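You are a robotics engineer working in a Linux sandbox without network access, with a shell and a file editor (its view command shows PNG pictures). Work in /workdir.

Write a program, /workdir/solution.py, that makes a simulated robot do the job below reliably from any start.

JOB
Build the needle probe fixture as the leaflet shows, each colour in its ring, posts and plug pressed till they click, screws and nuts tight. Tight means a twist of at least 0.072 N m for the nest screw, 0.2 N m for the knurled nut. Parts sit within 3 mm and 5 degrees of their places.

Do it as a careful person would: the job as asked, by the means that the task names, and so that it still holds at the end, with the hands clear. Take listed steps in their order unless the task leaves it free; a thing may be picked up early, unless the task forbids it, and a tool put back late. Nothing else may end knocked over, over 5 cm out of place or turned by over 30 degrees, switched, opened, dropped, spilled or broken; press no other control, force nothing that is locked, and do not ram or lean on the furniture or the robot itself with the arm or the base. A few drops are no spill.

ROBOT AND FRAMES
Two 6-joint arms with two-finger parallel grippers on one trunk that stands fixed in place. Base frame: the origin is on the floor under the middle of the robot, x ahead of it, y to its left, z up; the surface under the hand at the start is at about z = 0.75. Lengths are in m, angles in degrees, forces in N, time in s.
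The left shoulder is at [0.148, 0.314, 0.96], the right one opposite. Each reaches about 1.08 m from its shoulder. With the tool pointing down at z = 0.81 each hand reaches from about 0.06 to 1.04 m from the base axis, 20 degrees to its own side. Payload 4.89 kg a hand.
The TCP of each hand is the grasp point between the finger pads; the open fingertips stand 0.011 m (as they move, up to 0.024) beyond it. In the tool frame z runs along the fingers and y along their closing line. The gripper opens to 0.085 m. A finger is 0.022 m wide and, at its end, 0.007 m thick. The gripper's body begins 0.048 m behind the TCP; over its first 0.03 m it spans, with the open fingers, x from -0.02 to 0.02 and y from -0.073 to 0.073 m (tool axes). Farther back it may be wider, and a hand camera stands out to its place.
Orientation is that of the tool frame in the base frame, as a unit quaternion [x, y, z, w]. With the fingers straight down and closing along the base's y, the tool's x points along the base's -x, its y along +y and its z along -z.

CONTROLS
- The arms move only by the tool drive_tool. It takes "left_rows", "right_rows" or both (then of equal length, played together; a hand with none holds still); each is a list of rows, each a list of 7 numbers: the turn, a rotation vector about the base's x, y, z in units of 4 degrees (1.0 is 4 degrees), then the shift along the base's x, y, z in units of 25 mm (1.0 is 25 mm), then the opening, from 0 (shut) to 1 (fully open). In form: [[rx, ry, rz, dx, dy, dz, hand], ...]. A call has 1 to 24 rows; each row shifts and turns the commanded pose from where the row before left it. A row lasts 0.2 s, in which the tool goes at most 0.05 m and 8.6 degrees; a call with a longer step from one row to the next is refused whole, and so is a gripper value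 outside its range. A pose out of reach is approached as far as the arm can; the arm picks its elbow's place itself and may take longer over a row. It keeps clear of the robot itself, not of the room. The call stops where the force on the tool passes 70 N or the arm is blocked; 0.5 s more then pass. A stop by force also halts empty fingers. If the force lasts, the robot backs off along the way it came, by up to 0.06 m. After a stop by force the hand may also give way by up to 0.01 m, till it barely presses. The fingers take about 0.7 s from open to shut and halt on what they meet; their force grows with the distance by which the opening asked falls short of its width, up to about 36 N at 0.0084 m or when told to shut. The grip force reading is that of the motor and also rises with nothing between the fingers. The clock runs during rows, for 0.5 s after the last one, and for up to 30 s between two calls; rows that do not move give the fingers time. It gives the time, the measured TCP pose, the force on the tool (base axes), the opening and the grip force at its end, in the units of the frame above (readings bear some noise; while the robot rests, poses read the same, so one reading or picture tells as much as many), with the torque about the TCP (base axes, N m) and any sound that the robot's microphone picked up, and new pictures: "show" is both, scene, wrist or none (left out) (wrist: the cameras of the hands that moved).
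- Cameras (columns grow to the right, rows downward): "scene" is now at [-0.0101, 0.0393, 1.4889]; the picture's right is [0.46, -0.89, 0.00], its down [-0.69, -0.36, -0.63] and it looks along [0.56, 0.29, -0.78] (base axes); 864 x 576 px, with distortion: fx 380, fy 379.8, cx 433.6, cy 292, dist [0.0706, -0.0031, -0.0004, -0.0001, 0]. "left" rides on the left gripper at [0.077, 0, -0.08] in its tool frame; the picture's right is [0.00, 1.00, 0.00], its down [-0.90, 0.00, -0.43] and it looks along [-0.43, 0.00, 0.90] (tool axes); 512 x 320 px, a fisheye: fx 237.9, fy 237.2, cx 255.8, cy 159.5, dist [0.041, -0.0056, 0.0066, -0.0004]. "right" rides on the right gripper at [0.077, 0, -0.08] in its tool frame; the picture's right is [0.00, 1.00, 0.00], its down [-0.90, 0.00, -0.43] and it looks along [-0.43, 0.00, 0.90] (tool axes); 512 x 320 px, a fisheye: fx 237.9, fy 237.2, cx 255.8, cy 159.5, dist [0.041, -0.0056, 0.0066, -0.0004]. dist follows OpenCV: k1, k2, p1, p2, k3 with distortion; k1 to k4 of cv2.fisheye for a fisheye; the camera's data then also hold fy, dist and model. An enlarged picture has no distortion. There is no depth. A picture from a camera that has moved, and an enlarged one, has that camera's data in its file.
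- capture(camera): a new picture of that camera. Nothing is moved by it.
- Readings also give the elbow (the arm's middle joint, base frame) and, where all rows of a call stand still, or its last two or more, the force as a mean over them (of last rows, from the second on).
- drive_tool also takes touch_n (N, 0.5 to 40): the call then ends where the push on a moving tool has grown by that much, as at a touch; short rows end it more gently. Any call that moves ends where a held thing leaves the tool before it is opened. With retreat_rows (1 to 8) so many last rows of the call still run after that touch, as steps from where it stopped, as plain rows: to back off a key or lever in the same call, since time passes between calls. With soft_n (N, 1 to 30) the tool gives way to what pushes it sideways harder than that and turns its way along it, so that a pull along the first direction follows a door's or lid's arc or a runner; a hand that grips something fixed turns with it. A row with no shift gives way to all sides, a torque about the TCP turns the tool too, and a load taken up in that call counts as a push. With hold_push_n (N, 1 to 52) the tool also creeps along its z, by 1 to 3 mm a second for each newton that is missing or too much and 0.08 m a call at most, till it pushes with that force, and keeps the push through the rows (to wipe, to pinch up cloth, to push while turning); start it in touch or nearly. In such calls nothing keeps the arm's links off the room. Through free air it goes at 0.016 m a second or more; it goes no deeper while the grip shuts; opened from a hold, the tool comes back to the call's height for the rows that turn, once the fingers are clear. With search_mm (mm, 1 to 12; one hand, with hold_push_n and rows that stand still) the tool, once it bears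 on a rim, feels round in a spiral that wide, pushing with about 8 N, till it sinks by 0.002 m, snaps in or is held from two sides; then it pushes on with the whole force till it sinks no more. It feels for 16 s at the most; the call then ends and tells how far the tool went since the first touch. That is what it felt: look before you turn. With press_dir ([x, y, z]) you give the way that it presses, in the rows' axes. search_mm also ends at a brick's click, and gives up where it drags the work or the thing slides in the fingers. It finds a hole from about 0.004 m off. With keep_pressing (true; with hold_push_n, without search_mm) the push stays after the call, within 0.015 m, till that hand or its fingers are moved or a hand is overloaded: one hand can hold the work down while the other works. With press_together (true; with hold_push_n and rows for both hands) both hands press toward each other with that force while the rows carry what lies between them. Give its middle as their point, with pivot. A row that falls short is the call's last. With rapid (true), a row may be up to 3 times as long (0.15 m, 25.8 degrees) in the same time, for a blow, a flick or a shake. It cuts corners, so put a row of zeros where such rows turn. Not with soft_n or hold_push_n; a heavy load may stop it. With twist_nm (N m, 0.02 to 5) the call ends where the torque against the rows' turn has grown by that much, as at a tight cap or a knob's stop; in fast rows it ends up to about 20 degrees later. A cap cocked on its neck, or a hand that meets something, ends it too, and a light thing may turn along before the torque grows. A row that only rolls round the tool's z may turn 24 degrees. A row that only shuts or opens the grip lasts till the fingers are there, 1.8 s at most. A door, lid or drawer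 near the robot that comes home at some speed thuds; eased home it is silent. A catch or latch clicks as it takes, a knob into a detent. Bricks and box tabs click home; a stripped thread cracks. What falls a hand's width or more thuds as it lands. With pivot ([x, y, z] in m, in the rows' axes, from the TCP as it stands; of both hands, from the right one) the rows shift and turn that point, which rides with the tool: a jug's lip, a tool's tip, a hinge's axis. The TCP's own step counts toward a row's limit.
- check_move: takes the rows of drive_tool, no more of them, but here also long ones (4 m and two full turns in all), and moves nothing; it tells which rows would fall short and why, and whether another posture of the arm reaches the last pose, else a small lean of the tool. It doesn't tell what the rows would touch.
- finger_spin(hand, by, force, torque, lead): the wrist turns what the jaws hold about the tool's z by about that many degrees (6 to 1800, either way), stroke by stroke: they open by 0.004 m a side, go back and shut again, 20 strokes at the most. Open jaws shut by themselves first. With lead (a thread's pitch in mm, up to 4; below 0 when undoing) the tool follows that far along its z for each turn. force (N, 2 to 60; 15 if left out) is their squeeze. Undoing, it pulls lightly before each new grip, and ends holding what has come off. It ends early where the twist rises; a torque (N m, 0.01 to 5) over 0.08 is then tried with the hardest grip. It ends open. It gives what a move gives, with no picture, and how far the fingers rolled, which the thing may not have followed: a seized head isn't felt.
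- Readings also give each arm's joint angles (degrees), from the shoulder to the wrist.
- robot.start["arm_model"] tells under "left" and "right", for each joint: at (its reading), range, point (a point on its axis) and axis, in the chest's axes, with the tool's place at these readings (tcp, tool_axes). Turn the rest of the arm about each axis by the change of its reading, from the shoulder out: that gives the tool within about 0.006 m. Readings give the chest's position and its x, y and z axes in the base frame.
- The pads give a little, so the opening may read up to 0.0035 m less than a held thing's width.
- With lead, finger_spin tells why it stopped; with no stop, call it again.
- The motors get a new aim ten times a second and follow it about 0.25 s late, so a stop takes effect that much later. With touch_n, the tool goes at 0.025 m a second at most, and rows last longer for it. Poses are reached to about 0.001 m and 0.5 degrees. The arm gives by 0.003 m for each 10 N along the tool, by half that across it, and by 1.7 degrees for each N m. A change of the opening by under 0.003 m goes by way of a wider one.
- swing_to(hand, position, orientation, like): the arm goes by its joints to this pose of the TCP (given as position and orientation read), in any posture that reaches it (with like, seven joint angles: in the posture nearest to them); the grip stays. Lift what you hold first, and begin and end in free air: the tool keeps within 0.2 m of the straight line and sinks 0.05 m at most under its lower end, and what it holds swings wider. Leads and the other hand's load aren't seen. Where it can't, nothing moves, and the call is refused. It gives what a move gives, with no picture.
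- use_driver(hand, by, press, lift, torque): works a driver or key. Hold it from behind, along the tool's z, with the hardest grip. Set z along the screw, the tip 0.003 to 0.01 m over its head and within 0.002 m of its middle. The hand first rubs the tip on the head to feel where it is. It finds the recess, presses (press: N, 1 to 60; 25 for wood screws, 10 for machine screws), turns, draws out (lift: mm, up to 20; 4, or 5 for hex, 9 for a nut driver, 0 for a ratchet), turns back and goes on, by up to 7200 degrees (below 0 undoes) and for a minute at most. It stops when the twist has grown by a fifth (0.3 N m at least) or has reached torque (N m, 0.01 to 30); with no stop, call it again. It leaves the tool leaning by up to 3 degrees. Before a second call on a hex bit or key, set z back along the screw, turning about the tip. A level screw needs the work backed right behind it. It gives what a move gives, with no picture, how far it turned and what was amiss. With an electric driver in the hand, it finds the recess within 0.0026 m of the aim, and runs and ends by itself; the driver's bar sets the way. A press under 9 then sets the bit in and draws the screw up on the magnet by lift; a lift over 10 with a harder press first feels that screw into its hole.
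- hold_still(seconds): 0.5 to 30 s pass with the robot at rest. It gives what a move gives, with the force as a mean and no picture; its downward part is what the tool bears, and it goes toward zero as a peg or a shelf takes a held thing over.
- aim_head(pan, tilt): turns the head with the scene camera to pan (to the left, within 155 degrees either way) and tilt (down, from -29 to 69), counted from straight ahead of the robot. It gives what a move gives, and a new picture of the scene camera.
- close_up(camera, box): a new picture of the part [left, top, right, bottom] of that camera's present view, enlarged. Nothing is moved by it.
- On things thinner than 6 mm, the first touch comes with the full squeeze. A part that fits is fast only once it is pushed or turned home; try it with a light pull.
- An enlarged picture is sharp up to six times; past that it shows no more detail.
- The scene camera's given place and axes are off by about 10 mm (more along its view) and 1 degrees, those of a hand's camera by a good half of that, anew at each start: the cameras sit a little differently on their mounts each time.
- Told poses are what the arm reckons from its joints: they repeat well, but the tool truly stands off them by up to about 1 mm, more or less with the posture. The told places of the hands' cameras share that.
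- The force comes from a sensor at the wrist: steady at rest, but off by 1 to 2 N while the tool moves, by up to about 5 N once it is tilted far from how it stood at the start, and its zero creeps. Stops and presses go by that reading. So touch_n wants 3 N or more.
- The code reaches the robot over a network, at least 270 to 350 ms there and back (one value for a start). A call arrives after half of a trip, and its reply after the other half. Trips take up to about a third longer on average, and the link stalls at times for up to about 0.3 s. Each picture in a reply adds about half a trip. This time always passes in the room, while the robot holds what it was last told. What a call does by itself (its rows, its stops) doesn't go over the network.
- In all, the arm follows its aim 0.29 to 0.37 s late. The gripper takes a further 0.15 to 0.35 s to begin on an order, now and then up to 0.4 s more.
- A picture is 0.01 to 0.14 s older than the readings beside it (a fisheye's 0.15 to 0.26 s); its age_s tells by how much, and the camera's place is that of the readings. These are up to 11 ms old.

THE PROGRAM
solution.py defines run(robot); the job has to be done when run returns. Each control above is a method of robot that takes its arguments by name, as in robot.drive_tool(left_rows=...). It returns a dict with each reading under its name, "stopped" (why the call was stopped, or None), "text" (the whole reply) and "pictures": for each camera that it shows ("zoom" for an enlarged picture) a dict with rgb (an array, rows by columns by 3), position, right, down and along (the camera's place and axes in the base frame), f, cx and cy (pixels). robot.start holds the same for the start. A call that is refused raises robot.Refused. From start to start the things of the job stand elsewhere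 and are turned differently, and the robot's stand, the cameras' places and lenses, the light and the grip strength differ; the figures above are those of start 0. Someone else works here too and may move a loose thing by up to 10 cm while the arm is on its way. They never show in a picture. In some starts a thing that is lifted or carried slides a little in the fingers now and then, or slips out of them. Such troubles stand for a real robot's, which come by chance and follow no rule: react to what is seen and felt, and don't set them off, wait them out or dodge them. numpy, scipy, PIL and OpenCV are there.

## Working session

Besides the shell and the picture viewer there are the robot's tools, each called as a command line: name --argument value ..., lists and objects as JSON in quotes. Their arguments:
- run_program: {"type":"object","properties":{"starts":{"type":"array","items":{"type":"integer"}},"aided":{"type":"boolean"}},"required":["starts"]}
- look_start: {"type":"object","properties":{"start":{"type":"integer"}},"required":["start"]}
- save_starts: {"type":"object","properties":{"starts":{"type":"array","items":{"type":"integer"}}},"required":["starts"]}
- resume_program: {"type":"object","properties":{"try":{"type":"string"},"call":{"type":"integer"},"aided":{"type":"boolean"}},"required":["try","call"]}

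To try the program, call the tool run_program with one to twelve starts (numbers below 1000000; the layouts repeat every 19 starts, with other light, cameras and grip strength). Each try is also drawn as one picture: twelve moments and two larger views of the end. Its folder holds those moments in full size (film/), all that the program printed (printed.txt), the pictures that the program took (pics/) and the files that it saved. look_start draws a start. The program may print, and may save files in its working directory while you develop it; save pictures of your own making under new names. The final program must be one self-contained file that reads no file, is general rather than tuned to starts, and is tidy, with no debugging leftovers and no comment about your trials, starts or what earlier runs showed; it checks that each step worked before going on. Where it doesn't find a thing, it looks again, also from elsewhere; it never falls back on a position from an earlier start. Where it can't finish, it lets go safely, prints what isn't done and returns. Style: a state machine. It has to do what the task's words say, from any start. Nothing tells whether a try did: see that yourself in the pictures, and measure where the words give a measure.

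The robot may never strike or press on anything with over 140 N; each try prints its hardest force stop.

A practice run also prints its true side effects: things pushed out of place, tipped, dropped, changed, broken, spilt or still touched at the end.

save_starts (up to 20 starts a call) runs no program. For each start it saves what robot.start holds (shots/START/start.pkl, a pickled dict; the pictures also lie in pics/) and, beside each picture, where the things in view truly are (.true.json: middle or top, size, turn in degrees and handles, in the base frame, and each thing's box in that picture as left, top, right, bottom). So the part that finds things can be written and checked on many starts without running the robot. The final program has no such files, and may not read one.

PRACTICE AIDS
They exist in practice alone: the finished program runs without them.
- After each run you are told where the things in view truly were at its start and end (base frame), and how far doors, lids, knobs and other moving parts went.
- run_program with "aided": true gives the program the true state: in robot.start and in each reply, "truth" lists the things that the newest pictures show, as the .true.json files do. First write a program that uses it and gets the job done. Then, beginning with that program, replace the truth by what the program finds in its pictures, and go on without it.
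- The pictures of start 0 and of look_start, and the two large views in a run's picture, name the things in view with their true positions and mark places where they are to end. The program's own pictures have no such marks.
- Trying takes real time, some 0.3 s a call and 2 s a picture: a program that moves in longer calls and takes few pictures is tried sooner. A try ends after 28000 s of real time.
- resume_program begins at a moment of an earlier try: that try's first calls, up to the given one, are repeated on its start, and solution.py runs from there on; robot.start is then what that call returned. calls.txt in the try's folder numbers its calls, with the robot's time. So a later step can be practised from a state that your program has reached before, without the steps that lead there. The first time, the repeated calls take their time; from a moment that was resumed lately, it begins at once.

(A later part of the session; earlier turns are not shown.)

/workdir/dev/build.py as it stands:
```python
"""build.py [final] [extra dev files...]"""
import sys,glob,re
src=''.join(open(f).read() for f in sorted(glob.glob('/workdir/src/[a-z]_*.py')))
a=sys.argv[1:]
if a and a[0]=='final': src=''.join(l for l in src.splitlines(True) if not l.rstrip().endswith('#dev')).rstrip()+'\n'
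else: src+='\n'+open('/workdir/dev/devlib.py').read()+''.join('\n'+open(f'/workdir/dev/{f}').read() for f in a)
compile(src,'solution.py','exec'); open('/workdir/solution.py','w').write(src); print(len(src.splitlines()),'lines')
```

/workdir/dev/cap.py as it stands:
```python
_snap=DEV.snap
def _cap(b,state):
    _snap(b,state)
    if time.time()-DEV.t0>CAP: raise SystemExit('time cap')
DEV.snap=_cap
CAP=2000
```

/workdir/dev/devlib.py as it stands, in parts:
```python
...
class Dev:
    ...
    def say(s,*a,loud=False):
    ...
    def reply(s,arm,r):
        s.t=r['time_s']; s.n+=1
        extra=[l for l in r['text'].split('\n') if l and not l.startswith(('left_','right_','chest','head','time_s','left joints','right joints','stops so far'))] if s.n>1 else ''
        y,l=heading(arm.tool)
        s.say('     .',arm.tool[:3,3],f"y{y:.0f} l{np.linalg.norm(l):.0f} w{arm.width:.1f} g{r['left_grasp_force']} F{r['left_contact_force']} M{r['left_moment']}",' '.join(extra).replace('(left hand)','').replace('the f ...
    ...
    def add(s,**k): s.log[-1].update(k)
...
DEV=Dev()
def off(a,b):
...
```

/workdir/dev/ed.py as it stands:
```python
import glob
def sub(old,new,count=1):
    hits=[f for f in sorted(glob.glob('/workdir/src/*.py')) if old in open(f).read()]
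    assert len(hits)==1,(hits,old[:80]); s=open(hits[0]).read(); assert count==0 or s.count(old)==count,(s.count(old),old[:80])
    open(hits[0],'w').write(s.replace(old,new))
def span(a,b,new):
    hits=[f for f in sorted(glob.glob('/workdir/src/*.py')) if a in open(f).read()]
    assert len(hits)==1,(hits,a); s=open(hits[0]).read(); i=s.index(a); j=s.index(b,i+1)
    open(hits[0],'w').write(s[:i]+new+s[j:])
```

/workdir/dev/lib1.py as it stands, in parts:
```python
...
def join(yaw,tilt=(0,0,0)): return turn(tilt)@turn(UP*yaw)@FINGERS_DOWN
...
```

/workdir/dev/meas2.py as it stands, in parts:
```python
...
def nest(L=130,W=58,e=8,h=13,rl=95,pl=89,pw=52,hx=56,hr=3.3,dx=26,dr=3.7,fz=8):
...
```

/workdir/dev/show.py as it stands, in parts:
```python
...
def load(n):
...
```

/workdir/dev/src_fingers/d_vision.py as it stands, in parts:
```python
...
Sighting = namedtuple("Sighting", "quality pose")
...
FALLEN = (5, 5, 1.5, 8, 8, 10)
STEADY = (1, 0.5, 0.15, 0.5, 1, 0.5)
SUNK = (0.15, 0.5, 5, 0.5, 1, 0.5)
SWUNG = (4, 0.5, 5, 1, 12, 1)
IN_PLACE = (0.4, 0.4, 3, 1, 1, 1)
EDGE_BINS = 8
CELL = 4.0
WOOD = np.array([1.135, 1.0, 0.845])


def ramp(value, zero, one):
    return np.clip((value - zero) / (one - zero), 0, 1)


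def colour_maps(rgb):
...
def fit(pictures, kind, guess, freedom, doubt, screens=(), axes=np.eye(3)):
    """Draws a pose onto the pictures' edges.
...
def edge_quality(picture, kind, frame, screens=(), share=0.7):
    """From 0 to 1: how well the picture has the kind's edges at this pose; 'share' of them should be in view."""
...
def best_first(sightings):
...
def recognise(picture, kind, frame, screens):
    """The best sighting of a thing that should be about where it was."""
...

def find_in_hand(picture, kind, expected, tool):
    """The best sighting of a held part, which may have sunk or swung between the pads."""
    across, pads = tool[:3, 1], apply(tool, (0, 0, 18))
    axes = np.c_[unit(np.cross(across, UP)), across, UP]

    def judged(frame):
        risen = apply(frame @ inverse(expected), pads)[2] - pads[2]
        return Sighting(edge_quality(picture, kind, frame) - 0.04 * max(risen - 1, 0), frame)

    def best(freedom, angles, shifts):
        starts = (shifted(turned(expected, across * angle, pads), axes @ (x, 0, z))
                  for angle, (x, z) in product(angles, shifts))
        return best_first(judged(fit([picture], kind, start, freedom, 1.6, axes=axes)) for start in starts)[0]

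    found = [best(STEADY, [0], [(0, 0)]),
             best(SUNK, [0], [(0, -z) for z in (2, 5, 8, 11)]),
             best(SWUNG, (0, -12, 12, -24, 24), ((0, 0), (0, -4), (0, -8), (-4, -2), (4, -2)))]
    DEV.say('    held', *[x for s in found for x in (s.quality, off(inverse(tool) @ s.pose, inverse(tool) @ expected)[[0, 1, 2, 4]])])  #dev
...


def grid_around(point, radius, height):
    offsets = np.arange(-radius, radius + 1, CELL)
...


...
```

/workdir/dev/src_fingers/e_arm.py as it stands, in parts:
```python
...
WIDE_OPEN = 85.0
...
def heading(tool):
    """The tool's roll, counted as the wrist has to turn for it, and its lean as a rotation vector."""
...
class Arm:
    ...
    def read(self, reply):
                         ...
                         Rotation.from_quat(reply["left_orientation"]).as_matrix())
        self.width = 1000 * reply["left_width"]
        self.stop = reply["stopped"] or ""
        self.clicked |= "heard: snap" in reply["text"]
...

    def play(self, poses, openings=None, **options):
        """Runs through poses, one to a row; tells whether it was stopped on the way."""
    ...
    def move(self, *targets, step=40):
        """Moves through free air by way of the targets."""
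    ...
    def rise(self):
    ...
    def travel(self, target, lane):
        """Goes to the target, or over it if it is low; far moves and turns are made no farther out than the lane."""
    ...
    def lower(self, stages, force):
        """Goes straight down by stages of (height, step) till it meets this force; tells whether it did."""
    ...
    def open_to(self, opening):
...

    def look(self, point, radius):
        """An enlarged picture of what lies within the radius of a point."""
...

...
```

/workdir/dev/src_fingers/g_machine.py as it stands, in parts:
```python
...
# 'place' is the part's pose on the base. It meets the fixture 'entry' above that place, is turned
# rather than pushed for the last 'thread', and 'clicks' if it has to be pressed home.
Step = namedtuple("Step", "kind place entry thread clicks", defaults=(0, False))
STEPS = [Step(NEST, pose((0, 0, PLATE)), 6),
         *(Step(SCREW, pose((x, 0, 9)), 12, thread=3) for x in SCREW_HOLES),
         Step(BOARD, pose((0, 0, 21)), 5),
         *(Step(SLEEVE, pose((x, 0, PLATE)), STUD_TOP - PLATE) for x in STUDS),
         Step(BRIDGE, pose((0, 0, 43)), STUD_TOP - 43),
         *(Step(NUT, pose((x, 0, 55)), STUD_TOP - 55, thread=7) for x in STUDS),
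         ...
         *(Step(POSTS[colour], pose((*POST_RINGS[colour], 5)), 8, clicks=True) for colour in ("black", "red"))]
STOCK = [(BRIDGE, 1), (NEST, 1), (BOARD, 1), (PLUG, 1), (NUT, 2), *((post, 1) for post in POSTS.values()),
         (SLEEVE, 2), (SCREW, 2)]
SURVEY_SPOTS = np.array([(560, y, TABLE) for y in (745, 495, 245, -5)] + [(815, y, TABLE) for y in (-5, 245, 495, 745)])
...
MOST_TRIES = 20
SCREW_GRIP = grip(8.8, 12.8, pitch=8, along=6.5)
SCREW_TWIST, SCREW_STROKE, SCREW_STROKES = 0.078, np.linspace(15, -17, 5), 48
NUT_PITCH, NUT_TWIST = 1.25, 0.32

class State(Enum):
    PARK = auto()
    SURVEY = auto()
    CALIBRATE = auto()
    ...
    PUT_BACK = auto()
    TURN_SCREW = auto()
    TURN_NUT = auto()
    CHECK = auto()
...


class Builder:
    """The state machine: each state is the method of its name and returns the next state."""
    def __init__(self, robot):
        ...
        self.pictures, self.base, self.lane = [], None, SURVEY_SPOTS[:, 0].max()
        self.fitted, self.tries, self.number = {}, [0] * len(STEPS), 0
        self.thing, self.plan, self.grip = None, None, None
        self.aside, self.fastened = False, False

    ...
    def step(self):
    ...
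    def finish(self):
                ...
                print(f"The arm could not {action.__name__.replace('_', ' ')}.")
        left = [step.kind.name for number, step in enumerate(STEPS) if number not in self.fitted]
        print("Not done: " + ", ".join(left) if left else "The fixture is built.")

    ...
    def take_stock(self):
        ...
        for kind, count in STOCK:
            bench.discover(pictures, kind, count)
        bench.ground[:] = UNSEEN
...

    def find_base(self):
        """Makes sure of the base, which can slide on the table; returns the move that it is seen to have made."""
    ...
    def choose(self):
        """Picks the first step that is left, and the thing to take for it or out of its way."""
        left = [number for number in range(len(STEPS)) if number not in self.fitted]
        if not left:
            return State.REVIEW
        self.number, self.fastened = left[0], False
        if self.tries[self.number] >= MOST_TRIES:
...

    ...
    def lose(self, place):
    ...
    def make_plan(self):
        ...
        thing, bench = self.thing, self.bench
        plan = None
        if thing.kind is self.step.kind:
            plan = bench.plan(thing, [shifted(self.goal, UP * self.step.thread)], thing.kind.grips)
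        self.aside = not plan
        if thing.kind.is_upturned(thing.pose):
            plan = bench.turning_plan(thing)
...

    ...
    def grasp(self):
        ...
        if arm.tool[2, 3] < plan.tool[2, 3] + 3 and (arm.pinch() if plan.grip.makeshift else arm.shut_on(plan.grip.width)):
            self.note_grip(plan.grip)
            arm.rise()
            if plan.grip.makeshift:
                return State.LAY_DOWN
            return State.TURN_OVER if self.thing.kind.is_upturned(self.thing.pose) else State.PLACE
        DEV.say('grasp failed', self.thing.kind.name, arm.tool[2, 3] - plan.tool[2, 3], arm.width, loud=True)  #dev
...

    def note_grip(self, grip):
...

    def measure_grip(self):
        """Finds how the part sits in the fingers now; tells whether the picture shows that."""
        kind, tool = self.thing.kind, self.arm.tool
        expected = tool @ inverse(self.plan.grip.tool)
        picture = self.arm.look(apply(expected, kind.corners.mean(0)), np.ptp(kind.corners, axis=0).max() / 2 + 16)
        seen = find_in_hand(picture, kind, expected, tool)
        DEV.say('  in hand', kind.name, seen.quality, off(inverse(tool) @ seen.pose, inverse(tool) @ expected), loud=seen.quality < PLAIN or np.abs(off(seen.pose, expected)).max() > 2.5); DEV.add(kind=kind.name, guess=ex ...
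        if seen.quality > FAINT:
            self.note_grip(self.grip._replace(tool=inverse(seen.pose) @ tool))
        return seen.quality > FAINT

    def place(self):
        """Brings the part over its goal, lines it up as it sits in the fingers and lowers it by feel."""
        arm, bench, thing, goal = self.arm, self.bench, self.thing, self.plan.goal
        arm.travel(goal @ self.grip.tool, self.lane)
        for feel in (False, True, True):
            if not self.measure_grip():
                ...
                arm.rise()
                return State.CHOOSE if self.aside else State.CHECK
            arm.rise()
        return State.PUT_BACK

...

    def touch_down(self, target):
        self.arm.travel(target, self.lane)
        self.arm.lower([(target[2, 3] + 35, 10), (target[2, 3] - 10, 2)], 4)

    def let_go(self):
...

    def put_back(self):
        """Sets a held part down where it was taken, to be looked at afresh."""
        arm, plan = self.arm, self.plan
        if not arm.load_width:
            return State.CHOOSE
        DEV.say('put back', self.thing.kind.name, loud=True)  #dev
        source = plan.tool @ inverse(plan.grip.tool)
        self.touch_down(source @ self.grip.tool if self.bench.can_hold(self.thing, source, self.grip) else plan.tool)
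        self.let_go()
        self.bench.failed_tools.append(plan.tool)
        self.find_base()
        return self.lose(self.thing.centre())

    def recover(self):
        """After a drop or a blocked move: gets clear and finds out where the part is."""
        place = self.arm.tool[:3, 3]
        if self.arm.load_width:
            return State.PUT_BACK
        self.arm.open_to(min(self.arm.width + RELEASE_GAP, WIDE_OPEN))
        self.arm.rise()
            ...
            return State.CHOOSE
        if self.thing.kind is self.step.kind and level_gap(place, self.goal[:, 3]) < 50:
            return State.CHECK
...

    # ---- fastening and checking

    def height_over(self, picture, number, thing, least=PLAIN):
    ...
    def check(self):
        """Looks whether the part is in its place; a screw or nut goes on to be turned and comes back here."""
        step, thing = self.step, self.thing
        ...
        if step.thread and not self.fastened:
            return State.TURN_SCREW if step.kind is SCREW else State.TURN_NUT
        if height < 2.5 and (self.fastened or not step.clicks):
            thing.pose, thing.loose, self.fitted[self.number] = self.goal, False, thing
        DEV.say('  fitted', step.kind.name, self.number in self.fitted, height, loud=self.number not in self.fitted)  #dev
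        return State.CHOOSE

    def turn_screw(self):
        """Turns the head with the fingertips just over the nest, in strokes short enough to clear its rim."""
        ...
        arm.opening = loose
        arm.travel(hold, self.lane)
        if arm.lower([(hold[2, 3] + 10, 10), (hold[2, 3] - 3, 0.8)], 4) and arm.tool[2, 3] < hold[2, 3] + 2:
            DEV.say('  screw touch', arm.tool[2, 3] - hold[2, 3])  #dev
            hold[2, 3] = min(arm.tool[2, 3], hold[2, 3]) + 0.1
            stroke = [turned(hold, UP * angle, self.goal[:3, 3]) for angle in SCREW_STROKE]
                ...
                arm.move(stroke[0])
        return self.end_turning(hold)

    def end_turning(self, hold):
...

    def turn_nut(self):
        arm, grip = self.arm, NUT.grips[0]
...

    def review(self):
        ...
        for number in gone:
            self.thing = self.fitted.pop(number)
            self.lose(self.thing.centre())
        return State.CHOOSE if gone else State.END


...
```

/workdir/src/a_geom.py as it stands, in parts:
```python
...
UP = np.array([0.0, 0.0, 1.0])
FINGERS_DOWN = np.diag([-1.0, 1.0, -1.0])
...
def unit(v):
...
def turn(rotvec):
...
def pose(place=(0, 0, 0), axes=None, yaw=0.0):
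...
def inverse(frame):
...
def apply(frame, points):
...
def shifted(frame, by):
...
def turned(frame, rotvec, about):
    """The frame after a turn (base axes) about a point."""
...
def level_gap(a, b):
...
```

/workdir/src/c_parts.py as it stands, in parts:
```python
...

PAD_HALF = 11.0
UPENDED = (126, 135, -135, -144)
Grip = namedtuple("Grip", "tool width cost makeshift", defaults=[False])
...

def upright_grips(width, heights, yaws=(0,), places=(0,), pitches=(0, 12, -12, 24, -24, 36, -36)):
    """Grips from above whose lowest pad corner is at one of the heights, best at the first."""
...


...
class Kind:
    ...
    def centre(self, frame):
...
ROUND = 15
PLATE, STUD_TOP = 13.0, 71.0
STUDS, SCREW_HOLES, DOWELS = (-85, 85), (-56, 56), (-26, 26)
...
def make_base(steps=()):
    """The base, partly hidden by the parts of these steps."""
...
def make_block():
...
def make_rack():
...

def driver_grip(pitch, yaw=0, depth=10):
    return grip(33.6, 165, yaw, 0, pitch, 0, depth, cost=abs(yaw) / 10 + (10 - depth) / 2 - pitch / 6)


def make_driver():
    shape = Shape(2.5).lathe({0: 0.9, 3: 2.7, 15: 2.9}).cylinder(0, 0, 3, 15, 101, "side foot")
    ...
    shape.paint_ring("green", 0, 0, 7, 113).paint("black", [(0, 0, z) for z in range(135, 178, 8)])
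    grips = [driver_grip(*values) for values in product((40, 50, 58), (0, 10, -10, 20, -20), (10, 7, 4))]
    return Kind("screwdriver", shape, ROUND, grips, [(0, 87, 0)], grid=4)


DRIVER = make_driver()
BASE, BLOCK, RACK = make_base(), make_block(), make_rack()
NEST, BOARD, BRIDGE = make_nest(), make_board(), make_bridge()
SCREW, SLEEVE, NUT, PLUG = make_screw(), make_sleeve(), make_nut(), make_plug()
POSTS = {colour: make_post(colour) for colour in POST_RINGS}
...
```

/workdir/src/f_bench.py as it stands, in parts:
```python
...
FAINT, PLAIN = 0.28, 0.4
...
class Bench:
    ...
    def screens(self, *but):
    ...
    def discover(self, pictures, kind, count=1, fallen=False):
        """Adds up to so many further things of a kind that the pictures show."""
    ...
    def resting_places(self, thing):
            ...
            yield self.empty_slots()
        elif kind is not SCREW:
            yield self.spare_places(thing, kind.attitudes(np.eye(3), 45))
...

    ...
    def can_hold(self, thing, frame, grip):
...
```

```bash
cd /workdir/dev; cat > e1.py <<'EOF'
from ed import *
# parts
sub('PLATE, STUD_TOP = 13.0, 71.0','PLATE, NEST_FLOOR, STUD_TOP = 13.0, 21.0, 71.0')
span('def driver_grip(','def make_driver():','')
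sub('''    grips = [driver_grip(*values) for values in product((40, 50, 58), (0, 10, -10, 20, -20), (10, 7, 4))]
''','''    grips = [grip(33.2, 166, yaw, 0, pitch, 0, depth, cost=abs(yaw) / 10 + (10 - depth) / 2 - pitch / 6)
             for pitch, yaw, depth in product((40, 50, 58, 75, 90, 115), (0, 10, -10, 20, -20), (10, 7, 4))]
''')
sub('''DRIVER = make_driver()
BASE, BLOCK, RACK = make_base(), make_block(), make_rack()''','''BASE, BLOCK, RACK, DRIVER = make_base(), make_block(), make_rack(), make_driver()''')
sub('''PAD_HALF = 11.0
''','''PAD_HALF, PADS = 11.0, np.array([0.0, 0.0, 16.0])
''')
sub('''def upright_grips(''','''def slant_of(grip):
    """The angle by which the held part's origin, as seen from the pads, stands out of line with the hand."""
    x, _, z = inverse(grip.tool)[:3, 3] - PADS
    return float(np.degrees(np.arctan2(x, z)))


def upright_grips(''')
# vision
sub('''STEADY = (1, 0.5, 0.15, 0.5, 1, 0.5)
SUNK = (0.15, 0.5, 5, 0.5, 1, 0.5)
SWUNG = (4, 0.5, 5, 1, 12, 1)
IN_PLACE = (0.4, 0.4, 3, 1, 1, 1)
''','''IN_PLACE = (0.4, 0.4, 3, 1, 1, 1)
# A way in which a part may have moved between the pads: the freedom of its fit, the angles and
# the shifts (level, up) that the fit starts from, and by how much it has to be the better one.
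Slip = namedtuple("Slip", "freedom angles shifts margin", defaults=[0])
PART_SLIPS = [Slip((1, 0.5, 0.15, 0.5, 1, 0.5), [0], [(0, 0)]),
              Slip((0.15, 0.5, 5, 0.5, 1, 0.5), [0], [(0, -2), (0, -5), (0, -8), (0, -11)], 0.03),
              Slip((4, 0.5, 5, 1, 12, 1), [0, -12, 12, -24, 24], [(0, 0), (0, -4), (0, -8), (-4, -2), (4, -2)], 0.09)]
DRIVER_SLIPS = [Slip((4, 0.5, 4, 1, 5, 1), range(-36, 37, 3), [(0, 0), (0, -6), (-5, -2), (5, -2)])]
STANDING_SLIPS = [Slip((4, 0.5, 0, 1, 5, 0), range(-6, 7, 2), [(0, 0), (-2, 0), (2, 0), (-5, 0), (5, 0)])]
''')
span('def find_in_hand(','def grid_around(','''def find_in_hand(picture, kind, expected, tool, slips):
    """The best sighting of a held part, which may have slipped between the pads."""
    across, pads = tool[:3, 1], apply(tool, PADS)
    axes = np.c_[unit(np.cross(across, UP)), across, UP]

    def judged(frame):
        risen = apply(frame @ inverse(expected), pads)[2] - pads[2]
        return Sighting(edge_quality(picture, kind, frame) - 0.04 * max(risen - 1, 0), frame)

    def best(slip):
        starts = (shifted(turned(expected, across * angle, pads), axes @ (x, 0, z))
                  for angle, (x, z) in product(slip.angles, slip.shifts))
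        return best_first(judged(fit([picture], kind, start, slip.freedom, 1.6, axes=axes)) for start in starts)[0]

    found = [best(slip) for slip in slips]
    DEV.say('    held', *[x for s in found for x in (s.quality, off(inverse(tool) @ s.pose, inverse(tool) @ expected)[[0, 1, 2, 4]])])  #dev
    return found[np.argmax([sighting.quality - slip.margin for sighting, slip in zip(found, slips)])]


''')
# arm
sub('''        self.width = 1000 * reply["left_width"]
''','''        self.width, self.wrist = 1000 * reply["left_width"], reply["left_joint angles"][-1]
''')
sub('''    def look(self, point, radius):''','''    def drive(self, **options):
        self.read(self.robot.use_driver(hand="left", **options))
        self.aim = self.tool

    def look(self, point, radius):''')
# bench
sub('elif kind is not SCREW:','elif kind not in (SCREW, DRIVER):')
# machine
sub('''         *(Step(SCREW, pose((x, 0, 9)), 12, thread=3) for x in SCREW_HOLES),
         Step(BOARD, pose((0, 0, 21)), 5),''','''         *(Step(SCREW, pose((x, 0, 12)), 9) for x in SCREW_HOLES),
         Step(DRIVER, pose((0, 0, NEST_FLOOR)), 0),
         Step(BOARD, pose((0, 0, NEST_FLOOR)), 5),''')
sub('''# rather than pushed for the last 'thread', and 'clicks' if it has to be pressed home.
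''','''# rather than pushed for the last 'thread', and 'clicks' if it has to be pressed home. The
# screwdriver's step is to tighten the screws; at its place it is brought in line with the hand.
''')
sub('''STOCK = [(BRIDGE, 1), (NEST, 1), (BOARD, 1), (PLUG, 1), (NUT, 2), *((post, 1) for post in POSTS.values()),
         (SLEEVE, 2), (SCREW, 2)]''','''STOCK = [(DRIVER, 1), (BRIDGE, 1), (NEST, 1), (BOARD, 1), (PLUG, 1), (NUT, 2),
         *((post, 1) for post in POSTS.values()), (SLEEVE, 2), (SCREW, 2)]''')
sub('bench.discover(pictures, kind, count)','bench.discover(pictures, kind, count, fallen=kind is DRIVER)')
span('SCREW_GRIP =','\n\nclass State','NUT_PITCH, NUT_TWIST, SCREW_TWIST = 1.25, 0.32, 0.15\n')
sub('''    TURN_SCREW = auto()
''','''    CARRY_DRIVER = auto()
    DRIVE_SCREW = auto()
    CHECK_DRIVER = auto()
''')
sub('''        self.fitted, self.tries, self.number = {}, [0] * len(STEPS), 0
''','''        self.left, self.fitted, self.tries, self.number = set(range(len(STEPS))), {}, [0] * len(STEPS), 0
        self.slack_screws, self.driver_home = list(SCREW_HOLES), None
''')
sub('''        left = [step.kind.name for number, step in enumerate(STEPS) if number not in self.fitted]
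        print("Not done: " + ", ".join(left) if left else "The fixture is built.")''','''        driver_work = "tighten the screws" if self.slack_screws else "put the screwdriver back"
        kinds = (STEPS[number].kind for number in sorted(self.left))
        left = ", ".join(driver_work if kind is DRIVER else "fit the " + kind.name for kind in kinds)
        print("Not done: " + left if left else "The fixture is built.")''')
sub('''        left = [number for number in range(len(STEPS)) if number not in self.fitted]
        if not left:
            return State.REVIEW
        self.number, self.fastened = left[0], False''','''        if not self.left:
            return State.REVIEW
        self.number, self.fastened = min(self.left), False''')
sub('''        plan = None
        if thing.kind is self.step.kind:
            plan = bench.plan(thing, [shifted(self.goal, UP * self.step.thread)], thing.kind.grips)
        self.aside = not plan
''','''        plan, homeward = None, thing.kind is DRIVER and not self.slack_screws
        if thing.kind is self.step.kind:
            goal = self.driver_home if homeward else shifted(self.goal, UP * self.step.thread)
            plan = bench.plan(thing, [goal], thing.kind.grips)
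        self.aside = homeward or not plan
''')
sub('''            self.note_grip(plan.grip)
            arm.rise()
            if plan.grip.makeshift:
                return State.LAY_DOWN
''','''            if self.thing.kind is DRIVER and self.driver_home is None:
                self.driver_home = self.thing.pose
            self.note_grip(plan.grip)
            arm.rise()
            if plan.grip.makeshift:
                return State.LAY_DOWN
            if self.thing.kind is DRIVER and not self.aside:
                return State.CARRY_DRIVER
''')
span('    def measure_grip(self):','    def place(self):','''    def measure_grip(self):
        """Finds how the part sits in the fingers now; tells whether the picture shows that."""
        kind = self.thing.kind
        grip, slips = (self.grip, DRIVER_SLIPS) if kind is DRIVER else (self.plan.grip, PART_SLIPS)
        return self.look_at_grip(self.arm.tool @ inverse(grip.tool), slips,
                                 kind.corners.mean(0), np.ptp(kind.corners, axis=0).max() / 2 + 16)

    def look_at_grip(self, expected, slips, point, radius):
        kind, tool = self.thing.kind, self.arm.tool
        seen = find_in_hand(self.arm.look(apply(expected, point), radius), kind, expected, tool, slips)
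        DEV.say('  in hand', kind.name, seen.quality, off(inverse(tool) @ seen.pose, inverse(tool) @ expected), *([(inverse(tool) @ seen.pose)[:3, 3], apply(inverse(seen.pose) @ tool, PADS)] if kind is DRIVER else []), loud=seen.quality < PLAIN or kind is DRIVER or np.abs(off(seen.pose, expected)).max() > 2.5); DEV.add(kind=kind.name, guess=expected, pose=seen.pose, q=seen.quality)  #dev
        if seen.quality > FAINT:
            self.note_grip(self.grip._replace(tool=inverse(seen.pose) @ tool))
        return seen.quality > FAINT

''')
sub('''                return State.CHOOSE if self.aside else State.CHECK
''','''                return State.CHECK_DRIVER if thing.kind is DRIVER else State.CHOOSE if self.aside else State.CHECK
''')
sub('''        self.arm.lower([(target[2, 3] + 35, 10), (target[2, 3] - 10, 2)], 4)
''','''        return self.arm.lower([(target[2, 3] + 35, 10), (target[2, 3] - 10, 2)], 4)
''')
sub('''    def touch_down(self, target):
''','''    def touch_down(self, target):
        """Comes down on a tool pose till something is touched; tells whether it is."""
''')
span('    def put_back(self):','    def recover(self):','''    def put_back(self):
        """Sets a held thing down where it was taken, to be looked at afresh."""
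        arm, plan, thing = self.arm, self.plan, self.thing
        if not arm.load_width:
            return State.CHOOSE
        DEV.say('put back', self.thing.kind.name, loud=True)  #dev
        if thing.kind is DRIVER and not self.aside and abs(slant_of(self.grip) - slant_of(plan.grip)) > 5:
            self.swivel(slant_of(plan.grip), 2.5)
        source = plan.tool @ inverse(plan.grip.tool)
        self.touch_down(source @ self.grip.tool if self.bench.can_hold(thing, source, self.grip) else plan.tool)
        DEV.say('  down', off(arm.tool, plan.tool), off(arm.tool @ inverse(self.grip.tool), source), loud=True)  #dev
        self.let_go()
        self.bench.failed_tools.append(plan.tool)
        if thing.kind is DRIVER:
            return State.CHECK_DRIVER
        self.find_base()
        return self.lose(thing.centre())

''')
sub('''        if self.thing.kind is self.step.kind and level_gap(place, self.goal[:, 3]) < 50:''','''        if self.thing.kind is self.step.kind is not DRIVER and level_gap(place, self.goal[:, 3]) < 50:''')
sub('''    # ---- fastening and checking
''','''    # ---- working the screwdriver

    def standing(self):
        """The tool pose at which the held screwdriver stands on its tip in the nest."""
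        return pose(self.goal[:3, 3], self.plan.goal[:3, :3]) @ self.grip.tool

    def carry_driver(self):
        """Brings the screwdriver over the nest, looking before and after how it sits in the fingers."""
        if not self.measure_grip():
            return State.PUT_BACK
        self.find_base()
        self.arm.travel(self.standing(), self.lane)
        return State.DRIVE_SCREW if self.measure_grip() else State.PUT_BACK

    def swivel(self, slant, tolerance):
        """Stands the screwdriver on its tip and turns the pads on its handle; tells whether it gets to this slant."""
        arm = self.arm
        for _ in range(5):
            touched = self.touch_down(self.standing())
            frame = arm.tool @ inverse(self.grip.tool)
            DEV.say('  stand', touched, frame[2, 3] - self.goal[2, 3], arm.width, loud=True)  #dev
            frame[2, 3] = self.goal[2, 3]
            self.note_grip(self.grip._replace(tool=inverse(frame) @ arm.tool))
            seen = self.look_at_grip(frame, STANDING_SLIPS, UP * 60, 25 + 1.2 * abs(slant_of(self.grip)))
            angle = slant_of(self.grip) - slant
            if abs(angle) < tolerance:
                return touched and seen
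            frame, start = arm.tool @ inverse(self.grip.tool), arm.aim
            feeds = np.linspace(1.8, 1.8 + abs(angle) / 12, int(abs(angle) / 3) + 3)
            arm.play([shifted(turned(start, start[:3, 1] * part, apply(start, PADS)), -UP * feed)
                      for part, feed in zip(np.linspace(0, angle, len(feeds)), feeds)])
            self.note_grip(self.grip._replace(tool=inverse(frame) @ arm.tool))
        return False

    def drive_screw(self):
        """Turns a screw till the twist stops the screwdriver twice, with its tip as low as in a seated head."""
        arm = self.arm
        if not self.swivel(0, 1):
            return State.PUT_BACK
        self.find_base()
        seat, tip = apply(self.base, (self.slack_screws[0], 0, NEST_FLOOR)), inverse(self.grip.tool)[:3, 3]
        over = pose(seat + UP * 12, turn(UP * heading(arm.tool)[0]) @ FINGERS_DOWN) @ pose(-tip)
        arm.travel(over, self.lane)
        firm = 0
        for _ in range(7):
            arm.move(over, step=10)
            wrist = arm.wrist
            arm.drive(by=2400, press=10, lift=4, torque=SCREW_TWIST)
            height = apply(arm.tool, tip)[2] - seat[2]
            DEV.say('  drive', arm.stop, DEV.last.get('turned'), apply(arm.tool, tip) - seat, *heading(arm.tool), wrist, arm.wrist, arm.width, loud=True)  #dev
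            firm = firm + 1 if "twist" in arm.stop and height < 1.5 else 0
            amiss = arm.stop and "twist" not in arm.stop
            arm.move(shifted(arm.aim, UP * (14 - height)), step=5)
            DEV.tag = 'driven'; arm.look(seat, 25); DEV.say([(t['centre'], t['yaw']) for t in DEV.truth or () if 'screw' in t['name']], loud=True)  #dev
            if firm == 2 or amiss:
                break
        if firm == 2:
            self.slack_screws.pop(0)
        else:
            self.tries[self.number] += 3
        return State.DRIVE_SCREW if self.slack_screws and self.tries[self.number] < MOST_TRIES else State.PUT_BACK

    def check_driver(self):
        """Looks where the screwdriver lies; its step is done once it is back home with the screws tight."""
        thing, home = self.thing, self.driver_home
        self.arm.open_to(WIDE_OPEN)
        picture = self.arm.look(thing.centre(), DRIVER.radius + 30)
        seen = recognise(picture, DRIVER, thing.pose, self.bench.screens(thing))
        DEV.say('  driver', seen.quality, off(seen.pose, thing.pose), loud=True); DEV.add(kind=DRIVER.name, guess=thing.pose, pose=seen.pose, q=seen.quality)  #dev
        if seen.quality < FAINT:
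            return self.lose(thing.centre())
        thing.pose = seen.pose
        if not self.slack_screws and all(level_gap(apply(seen.pose, end), apply(home, end)) < 25 for end in (UP, 200 * UP)):
            self.left.discard(self.number)
        return State.CHOOSE

    # ---- fastening and checking
''')
sub('a screw or nut goes on to be turned','a nut goes on to be turned')
sub('return State.TURN_SCREW if step.kind is SCREW else State.TURN_NUT','return State.TURN_NUT')
sub('''self.fitted[self.number] = self.goal, False, thing
''','''self.fitted[self.number] = self.goal, False, thing
            self.left.remove(self.number)
''')
span('    def turn_screw(self):','    def turn_nut(self):','')
sub('''        return self.end_turning(hold)
''','''        arm.travel(hold, self.lane)
        self.tries[self.number] += 0 if self.fastened else 4
        return State.CHECK if self.tries[self.number] <= MOST_TRIES else State.END
''')
sub('''            self.thing = self.fitted.pop(number)
''','''            self.thing = self.fitted.pop(number)
            self.left.add(number)
''')
EOF
python3 e1.py; sed -i "s/s.t=r\['time_s'\]; s.n+=1/s.t=r['time_s']; s.n+=1; s.last=r/" devlib.py; cat > x0.py <<'EOF'
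_choose=Builder.choose
Builder.choose=lambda b: State.END if UNTIL not in b.left else _choose(b)
UNTIL=3
EOF
python3 - <<'EOF'
import pickle
s=pickle.load(open('/workdir/shots/0/start.pkl','rb')); print(s.keys())
EOF
python3 build.py x0.py cap.py
```

```text
dict_keys(['stopped', 'text', 'time_s', 'left_position', 'left_orientation', 'left_contact_force', 'left_moment', 'left_width', 'left_grasp_force', 'left_joint angles', 'left_elbow', 'right_position', 'right_orientation', 'right_contact_force', 'right_moment', 'right_width', 'right_grasp_force', 'right_joint angles', 'right_elbow', 'chest position', 'chest axes', 'head pan, tilt', 'pictures', 'arm_model'])
2109 lines
```

run_program --starts '[225,107,9,306]' --aided true

```text
start 225: the program ran to its end; ended at 875 s after 209 calls; force stops 0; side effects: none; picture: runs/031_start225/film.png
truly, at the start (base frame, m): board nest middle [0.52, 0.274, 0.756], turned 115.0 degrees; target board middle [0.473, 0.672, 0.764], turned -176.0 degrees; probe bridge middle [0.504, 0.525, 0.756], turned 6.0 degrees; red needle probe middle [0.651, 0.158, 0.783], turned -90.0 degrees; yellow needle probe middle [0.609, 0.122, 0.783], turned -90.0 degrees; green needle probe middle [0.651, 0.086, 0.783], turned -90.0 degrees; white needle probe middle [0.609, 0.194, 0.783], turned -90.0 degrees; black needle probe middle [0.609, 0.086, 0.783], turned -90.0 degrees; green needle probe middle [0.651, 0.194, 0.783], turned -90.0 degrees; red needle probe middle [0.609, 0.158, 0.783], turned -90.0 degrees; yellow needle probe middle [0.651, 0.122, 0.783], turned -90.0 degrees; spacer sleeve middle [0.795, 0.531, 0.765], turned -87.0 degrees; spacer sleeve middle [0.82, 0.406, 0.765], turned 56.0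 degrees; nest screw middle [0.621, -0.032, 0.758], turned 66.0 degrees; knurled nut middle [0.89, 0.027, 0.757], turned 84.0 degrees; knurled nut middle [0.51, 0.13, 0.757], turned 130.0 degrees
truly, at the end (base frame, m): board nest middle [0.68, 0.35, 0.769], turned 90.0 degrees; target board middle [0.473, 0.672, 0.764], turned -176.0 degrees; probe bridge middle [0.504, 0.525, 0.756], turned 6.0 degrees; red needle probe middle [0.651, 0.158, 0.783], turned -90.0 degrees; yellow needle probe middle [0.609, 0.122, 0.783], turned -90.0 degrees; green needle probe middle [0.651, 0.086, 0.783], turned -90.0 degrees; white needle probe middle [0.609, 0.194, 0.783], turned -90.0 degrees; black needle probe middle [0.609, 0.086, 0.783], turned -90.0 degrees; green needle probe middle [0.651, 0.194, 0.783], turned -90.0 degrees; red needle probe middle [0.609, 0.158, 0.783], turned -90.0 degrees; yellow needle probe middle [0.651, 0.122, 0.783], turned -90.0 degrees; spacer sleeve middle [0.795, 0.531, 0.765], turned -87.0 degrees; spacer sleeve middle [0.82, 0.406, 0.765], turned 56.0 degrees; nest screw middle [0.68, 0.406, 0.767], turned 60.0 degrees; nest screw middle [0.68, 0.294, 0.767], turned -162.0 degrees; knurled nut middle [0.89, 0.027, 0.757], turned 84.0 degrees
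Not done: fit the board, fit the sleeve, fit the sleeve, fit the bridge, fit the nut, fit the nut, fit the black probe, fit the green probe, fit the red probe, fit the yellow probe, fit the red probe, fit the yellow probe, fit the green probe, fit the white probe, fit the plug, fit the black post, fit the red post
sim 875 real 1248 cpu 116

start 107: the program ran to its end; ended at 1406 s after 384 calls; force stops 0; side effects: none; picture: runs/031_start107/film.png
truly, at the start (base frame, m): board nest middle [0.56, 0.545, 0.756], turned -68.0 degrees; target board middle [0.554, 0.786, 0.76], turned 146.0 degrees; probe bridge middle [0.762, 0.696, 0.756], turned -50.0 degrees; red needle probe middle [0.649, 0.116, 0.783], turned -81.0 degrees; yellow needle probe middle [0.613, 0.074, 0.783], turned -81.0 degrees; green needle probe middle [0.661, 0.045, 0.783], turned -81.0 degrees; white needle probe middle [0.602, 0.145, 0.783], turned -81.0 degrees; black needle probe middle [0.619, 0.038, 0.783], turned -81.0 degrees; green needle probe middle [0.643, 0.152, 0.783], turned -81.0 degrees; red needle probe middle [0.608, 0.109, 0.783], turned -81.0 degrees; yellow needle probe middle [0.655, 0.081, 0.783], turned -81.0 degrees; spacer sleeve middle [0.778, 0.427, 0.765], turned 114.0 degrees; spacer sleeve middle [0.55, 0.401, 0.765], turned -140.0 degrees; nest screw middle [0.721, -0.02, 0.758], turned -100.0 degrees; knurled nut middle [0.568, 0.303, 0.757], turned -1.0 degrees; knurled nut middle [0.778, 0.017, 0.757], turned -109.0 degrees
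truly, at the end (base frame, m): board nest middle [0.68, 0.35, 0.769], turned -90.0 degrees; target board middle [0.554, 0.786, 0.76], turned 146.0 degrees; probe bridge middle [0.762, 0.696, 0.756], turned -50.0 degrees; red needle probe middle [0.649, 0.116, 0.783], turned -81.0 degrees; yellow needle probe middle [0.613, 0.074, 0.783], turned -81.0 degrees; green needle probe middle [0.661, 0.045, 0.783], turned -81.0 degrees; white needle probe middle [0.602, 0.145, 0.783], turned -81.0 degrees; black needle probe middle [0.619, 0.038, 0.783], turned -81.0 degrees; green needle probe middle [0.643, 0.152, 0.783], turned -81.0 degrees; red needle probe middle [0.608, 0.109, 0.783], turned -81.0 degrees; yellow needle probe middle [0.655, 0.081, 0.783], turned -81.0 degrees; spacer sleeve middle [0.778, 0.427, 0.765], turned 114.0 degrees; spacer sleeve middle [0.55, 0.401, 0.765], turned -140.0 degrees; nest screw middle [0.68, 0.406, 0.767], turned -50.0 degrees; nest screw middle [0.68, 0.294, 0.767], turned -149.0 degrees; knurled nut middle [0.568, 0.303, 0.757], turned -1.0 degrees
solution.py:756: RuntimeWarning: invalid value encountered in scalar divide
  return float(sure.sum() / max(len(sure), share * len(picture.outline(kind.shape, frame)[0])))
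Not done: fit the board, fit the sleeve, fit the sleeve, fit the bridge, fit the nut, fit the nut, fit the black probe, fit the green probe, fit the red probe, fit the yellow probe, fit the red probe, fit the yellow probe, fit the green probe, fit the white probe, fit the plug, fit the black post, fit the red post
sim 1406 real 1845 cpu 212

start 9: the program ran to its end; ended at 665 s after 161 calls; force stops 0; side effects: none; picture: runs/031_start9/film.png
truly, at the start (base frame, m): board nest middle [0.579, 0.605, 0.756], turned 36.0 degrees; target board middle [0.528, 0.688, 0.758], turned 153.0 degrees; probe bridge middle [0.822, 0.585, 0.763], turned 98.0 degrees; red needle probe middle [0.72, 0.165, 0.783], turned -90.0 degrees; yellow needle probe middle [0.678, 0.129, 0.783], turned -90.0 degrees; green needle probe middle [0.719, 0.093, 0.783], turned -90.0 degrees; white needle probe middle [0.678, 0.201, 0.783], turned -90.0 degrees; black needle probe middle [0.677, 0.093, 0.783], turned -90.0 degrees; green needle probe middle [0.72, 0.201, 0.783], turned -90.0 degrees; red needle probe middle [0.678, 0.165, 0.783], turned -90.0 degrees; yellow needle probe middle [0.72, 0.129, 0.783], turned -90.0 degrees; spacer sleeve middle [0.861, 0.437, 0.765], turned 31.0 degrees; spacer sleeve middle [0.594, 0.432, 0.765], turned 148.0 degrees; knurled nut middle [0.566, 0.122, 0.757], turned -75.0 degrees; knurled nut middle [0.852, 0.012, 0.757], turned -160.0 degrees; red binding post middle [0.66, 0.004, 0.765], turned -133.0 degrees
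truly, at the end (base frame, m): board nest middle [0.73, 0.35, 0.769], turned 90.0 degrees; target board middle [0.528, 0.688, 0.758], turned 153.0 degrees; probe bridge middle [0.822, 0.585, 0.763], turned 98.0 degrees; red needle probe middle [0.72, 0.165, 0.783], turned -90.0 degrees; yellow needle probe middle [0.678, 0.129, 0.783], turned -90.0 degrees; green needle probe middle [0.719, 0.093, 0.783], turned -90.0 degrees; white needle probe middle [0.678, 0.201, 0.783], turned -90.0 degrees; black needle probe middle [0.677, 0.093, 0.783], turned -90.0 degrees; green needle probe middle [0.72, 0.201, 0.783], turned -90.0 degrees; red needle probe middle [0.678, 0.165, 0.783], turned -90.0 degrees; yellow needle probe middle [0.72, 0.129, 0.783], turned -90.0 degrees; spacer sleeve middle [0.861, 0.437, 0.765], turned 31.0 degrees; spacer sleeve middle [0.594, 0.432, 0.765], turned 148.0 degrees; knurled nut middle [0.566, 0.122, 0.757], turned -75.0 degrees; knurled nut middle [0.852, 0.012, 0.757], turned -160.0 degrees; red binding post middle [0.66, 0.004, 0.765], turned -133.0 degrees
Not done: fit the board, fit the sleeve, fit the sleeve, fit the bridge, fit the nut, fit the nut, fit the black probe, fit the green probe, fit the red probe, fit the yellow probe, fit the red probe, fit the yellow probe, fit the green probe, fit the white probe, fit the plug, fit the black post, fit the red post
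sim 665 real 1004 cpu 117

start 306: the program ran to its end; ended at 848 s after 219 calls; force stops 0; side effects: none; picture: runs/031_start306/film.png
truly, at the start (base frame, m): board nest middle [0.564, 0.444, 0.756], turned -119.0 degrees; target board middle [0.659, 0.811, 0.758], turned 131.0 degrees; probe bridge middle [0.872, 0.675, 0.766], turned 38.0 degrees; red needle probe middle [0.767, 0.108, 0.783], turned -92.0 degrees; yellow needle probe middle [0.724, 0.074, 0.783], turned -92.0 degrees; green needle probe middle [0.764, 0.036, 0.783], turned -92.0 degrees; white needle probe middle [0.726, 0.146, 0.783], turned -92.0 degrees; black needle probe middle [0.722, 0.038, 0.783], turned -92.0 degrees; green needle probe middle [0.768, 0.144, 0.783], turned -92.0 degrees; red needle probe middle [0.725, 0.11, 0.783], turned -92.0 degrees; yellow needle probe middle [0.766, 0.072, 0.783], turned -92.0 degrees; spacer sleeve middle [0.643, 0.212, 0.765], turned -111.0 degrees; spacer sleeve middle [0.644, 0.272, 0.765], turned 74.0 degrees; nest screw middle [0.65, 0.013, 0.758], turned 50.0 degrees; knurled nut middle [0.961, 0.027, 0.757], turned -123.0 degrees; knurled nut middle [0.677, -0.038, 0.757], turned -128.0 degrees
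truly, at the end (base frame, m): board nest middle [0.78, 0.35, 0.769], turned -90.0 degrees; target board middle [0.659, 0.811, 0.758], turned 131.0 degrees; probe bridge middle [0.872, 0.675, 0.766], turned 38.0 degrees; red needle probe middle [0.767, 0.108, 0.783], turned -92.0 degrees; yellow needle probe middle [0.724, 0.074, 0.783], turned -92.0 degrees; green needle probe middle [0.764, 0.036, 0.783], turned -92.0 degrees; white needle probe middle [0.726, 0.146, 0.783], turned -92.0 degrees; black needle probe middle [0.722, 0.038, 0.783], turned -92.0 degrees; green needle probe middle [0.768, 0.144, 0.783], turned -92.0 degrees; red needle probe middle [0.725, 0.11, 0.783], turned -92.0 degrees; yellow needle probe middle [0.766, 0.072, 0.783], turned -92.0 degrees; spacer sleeve middle [0.643, 0.212, 0.765], turned -111.0 degrees; spacer sleeve middle [0.644, 0.272, 0.765], turned 74.0 degrees; nest screw middle [0.78, 0.294, 0.767], turned -74.0 degrees; knurled nut middle [0.961, 0.027, 0.757], turned -123.0 degrees; knurled nut middle [0.677, -0.038, 0.757], turned -128.0 degrees
Not done: fit the board, fit the sleeve, fit the sleeve, fit the bridge, fit the nut, fit the nut, fit the black probe, fit the green probe, fit the red probe, fit the yellow probe, fit the red probe, fit the yellow probe, fit the green probe, fit the white probe, fit the plug, fit the black post, fit the red post
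sim 848 real 1265 cpu 137
```

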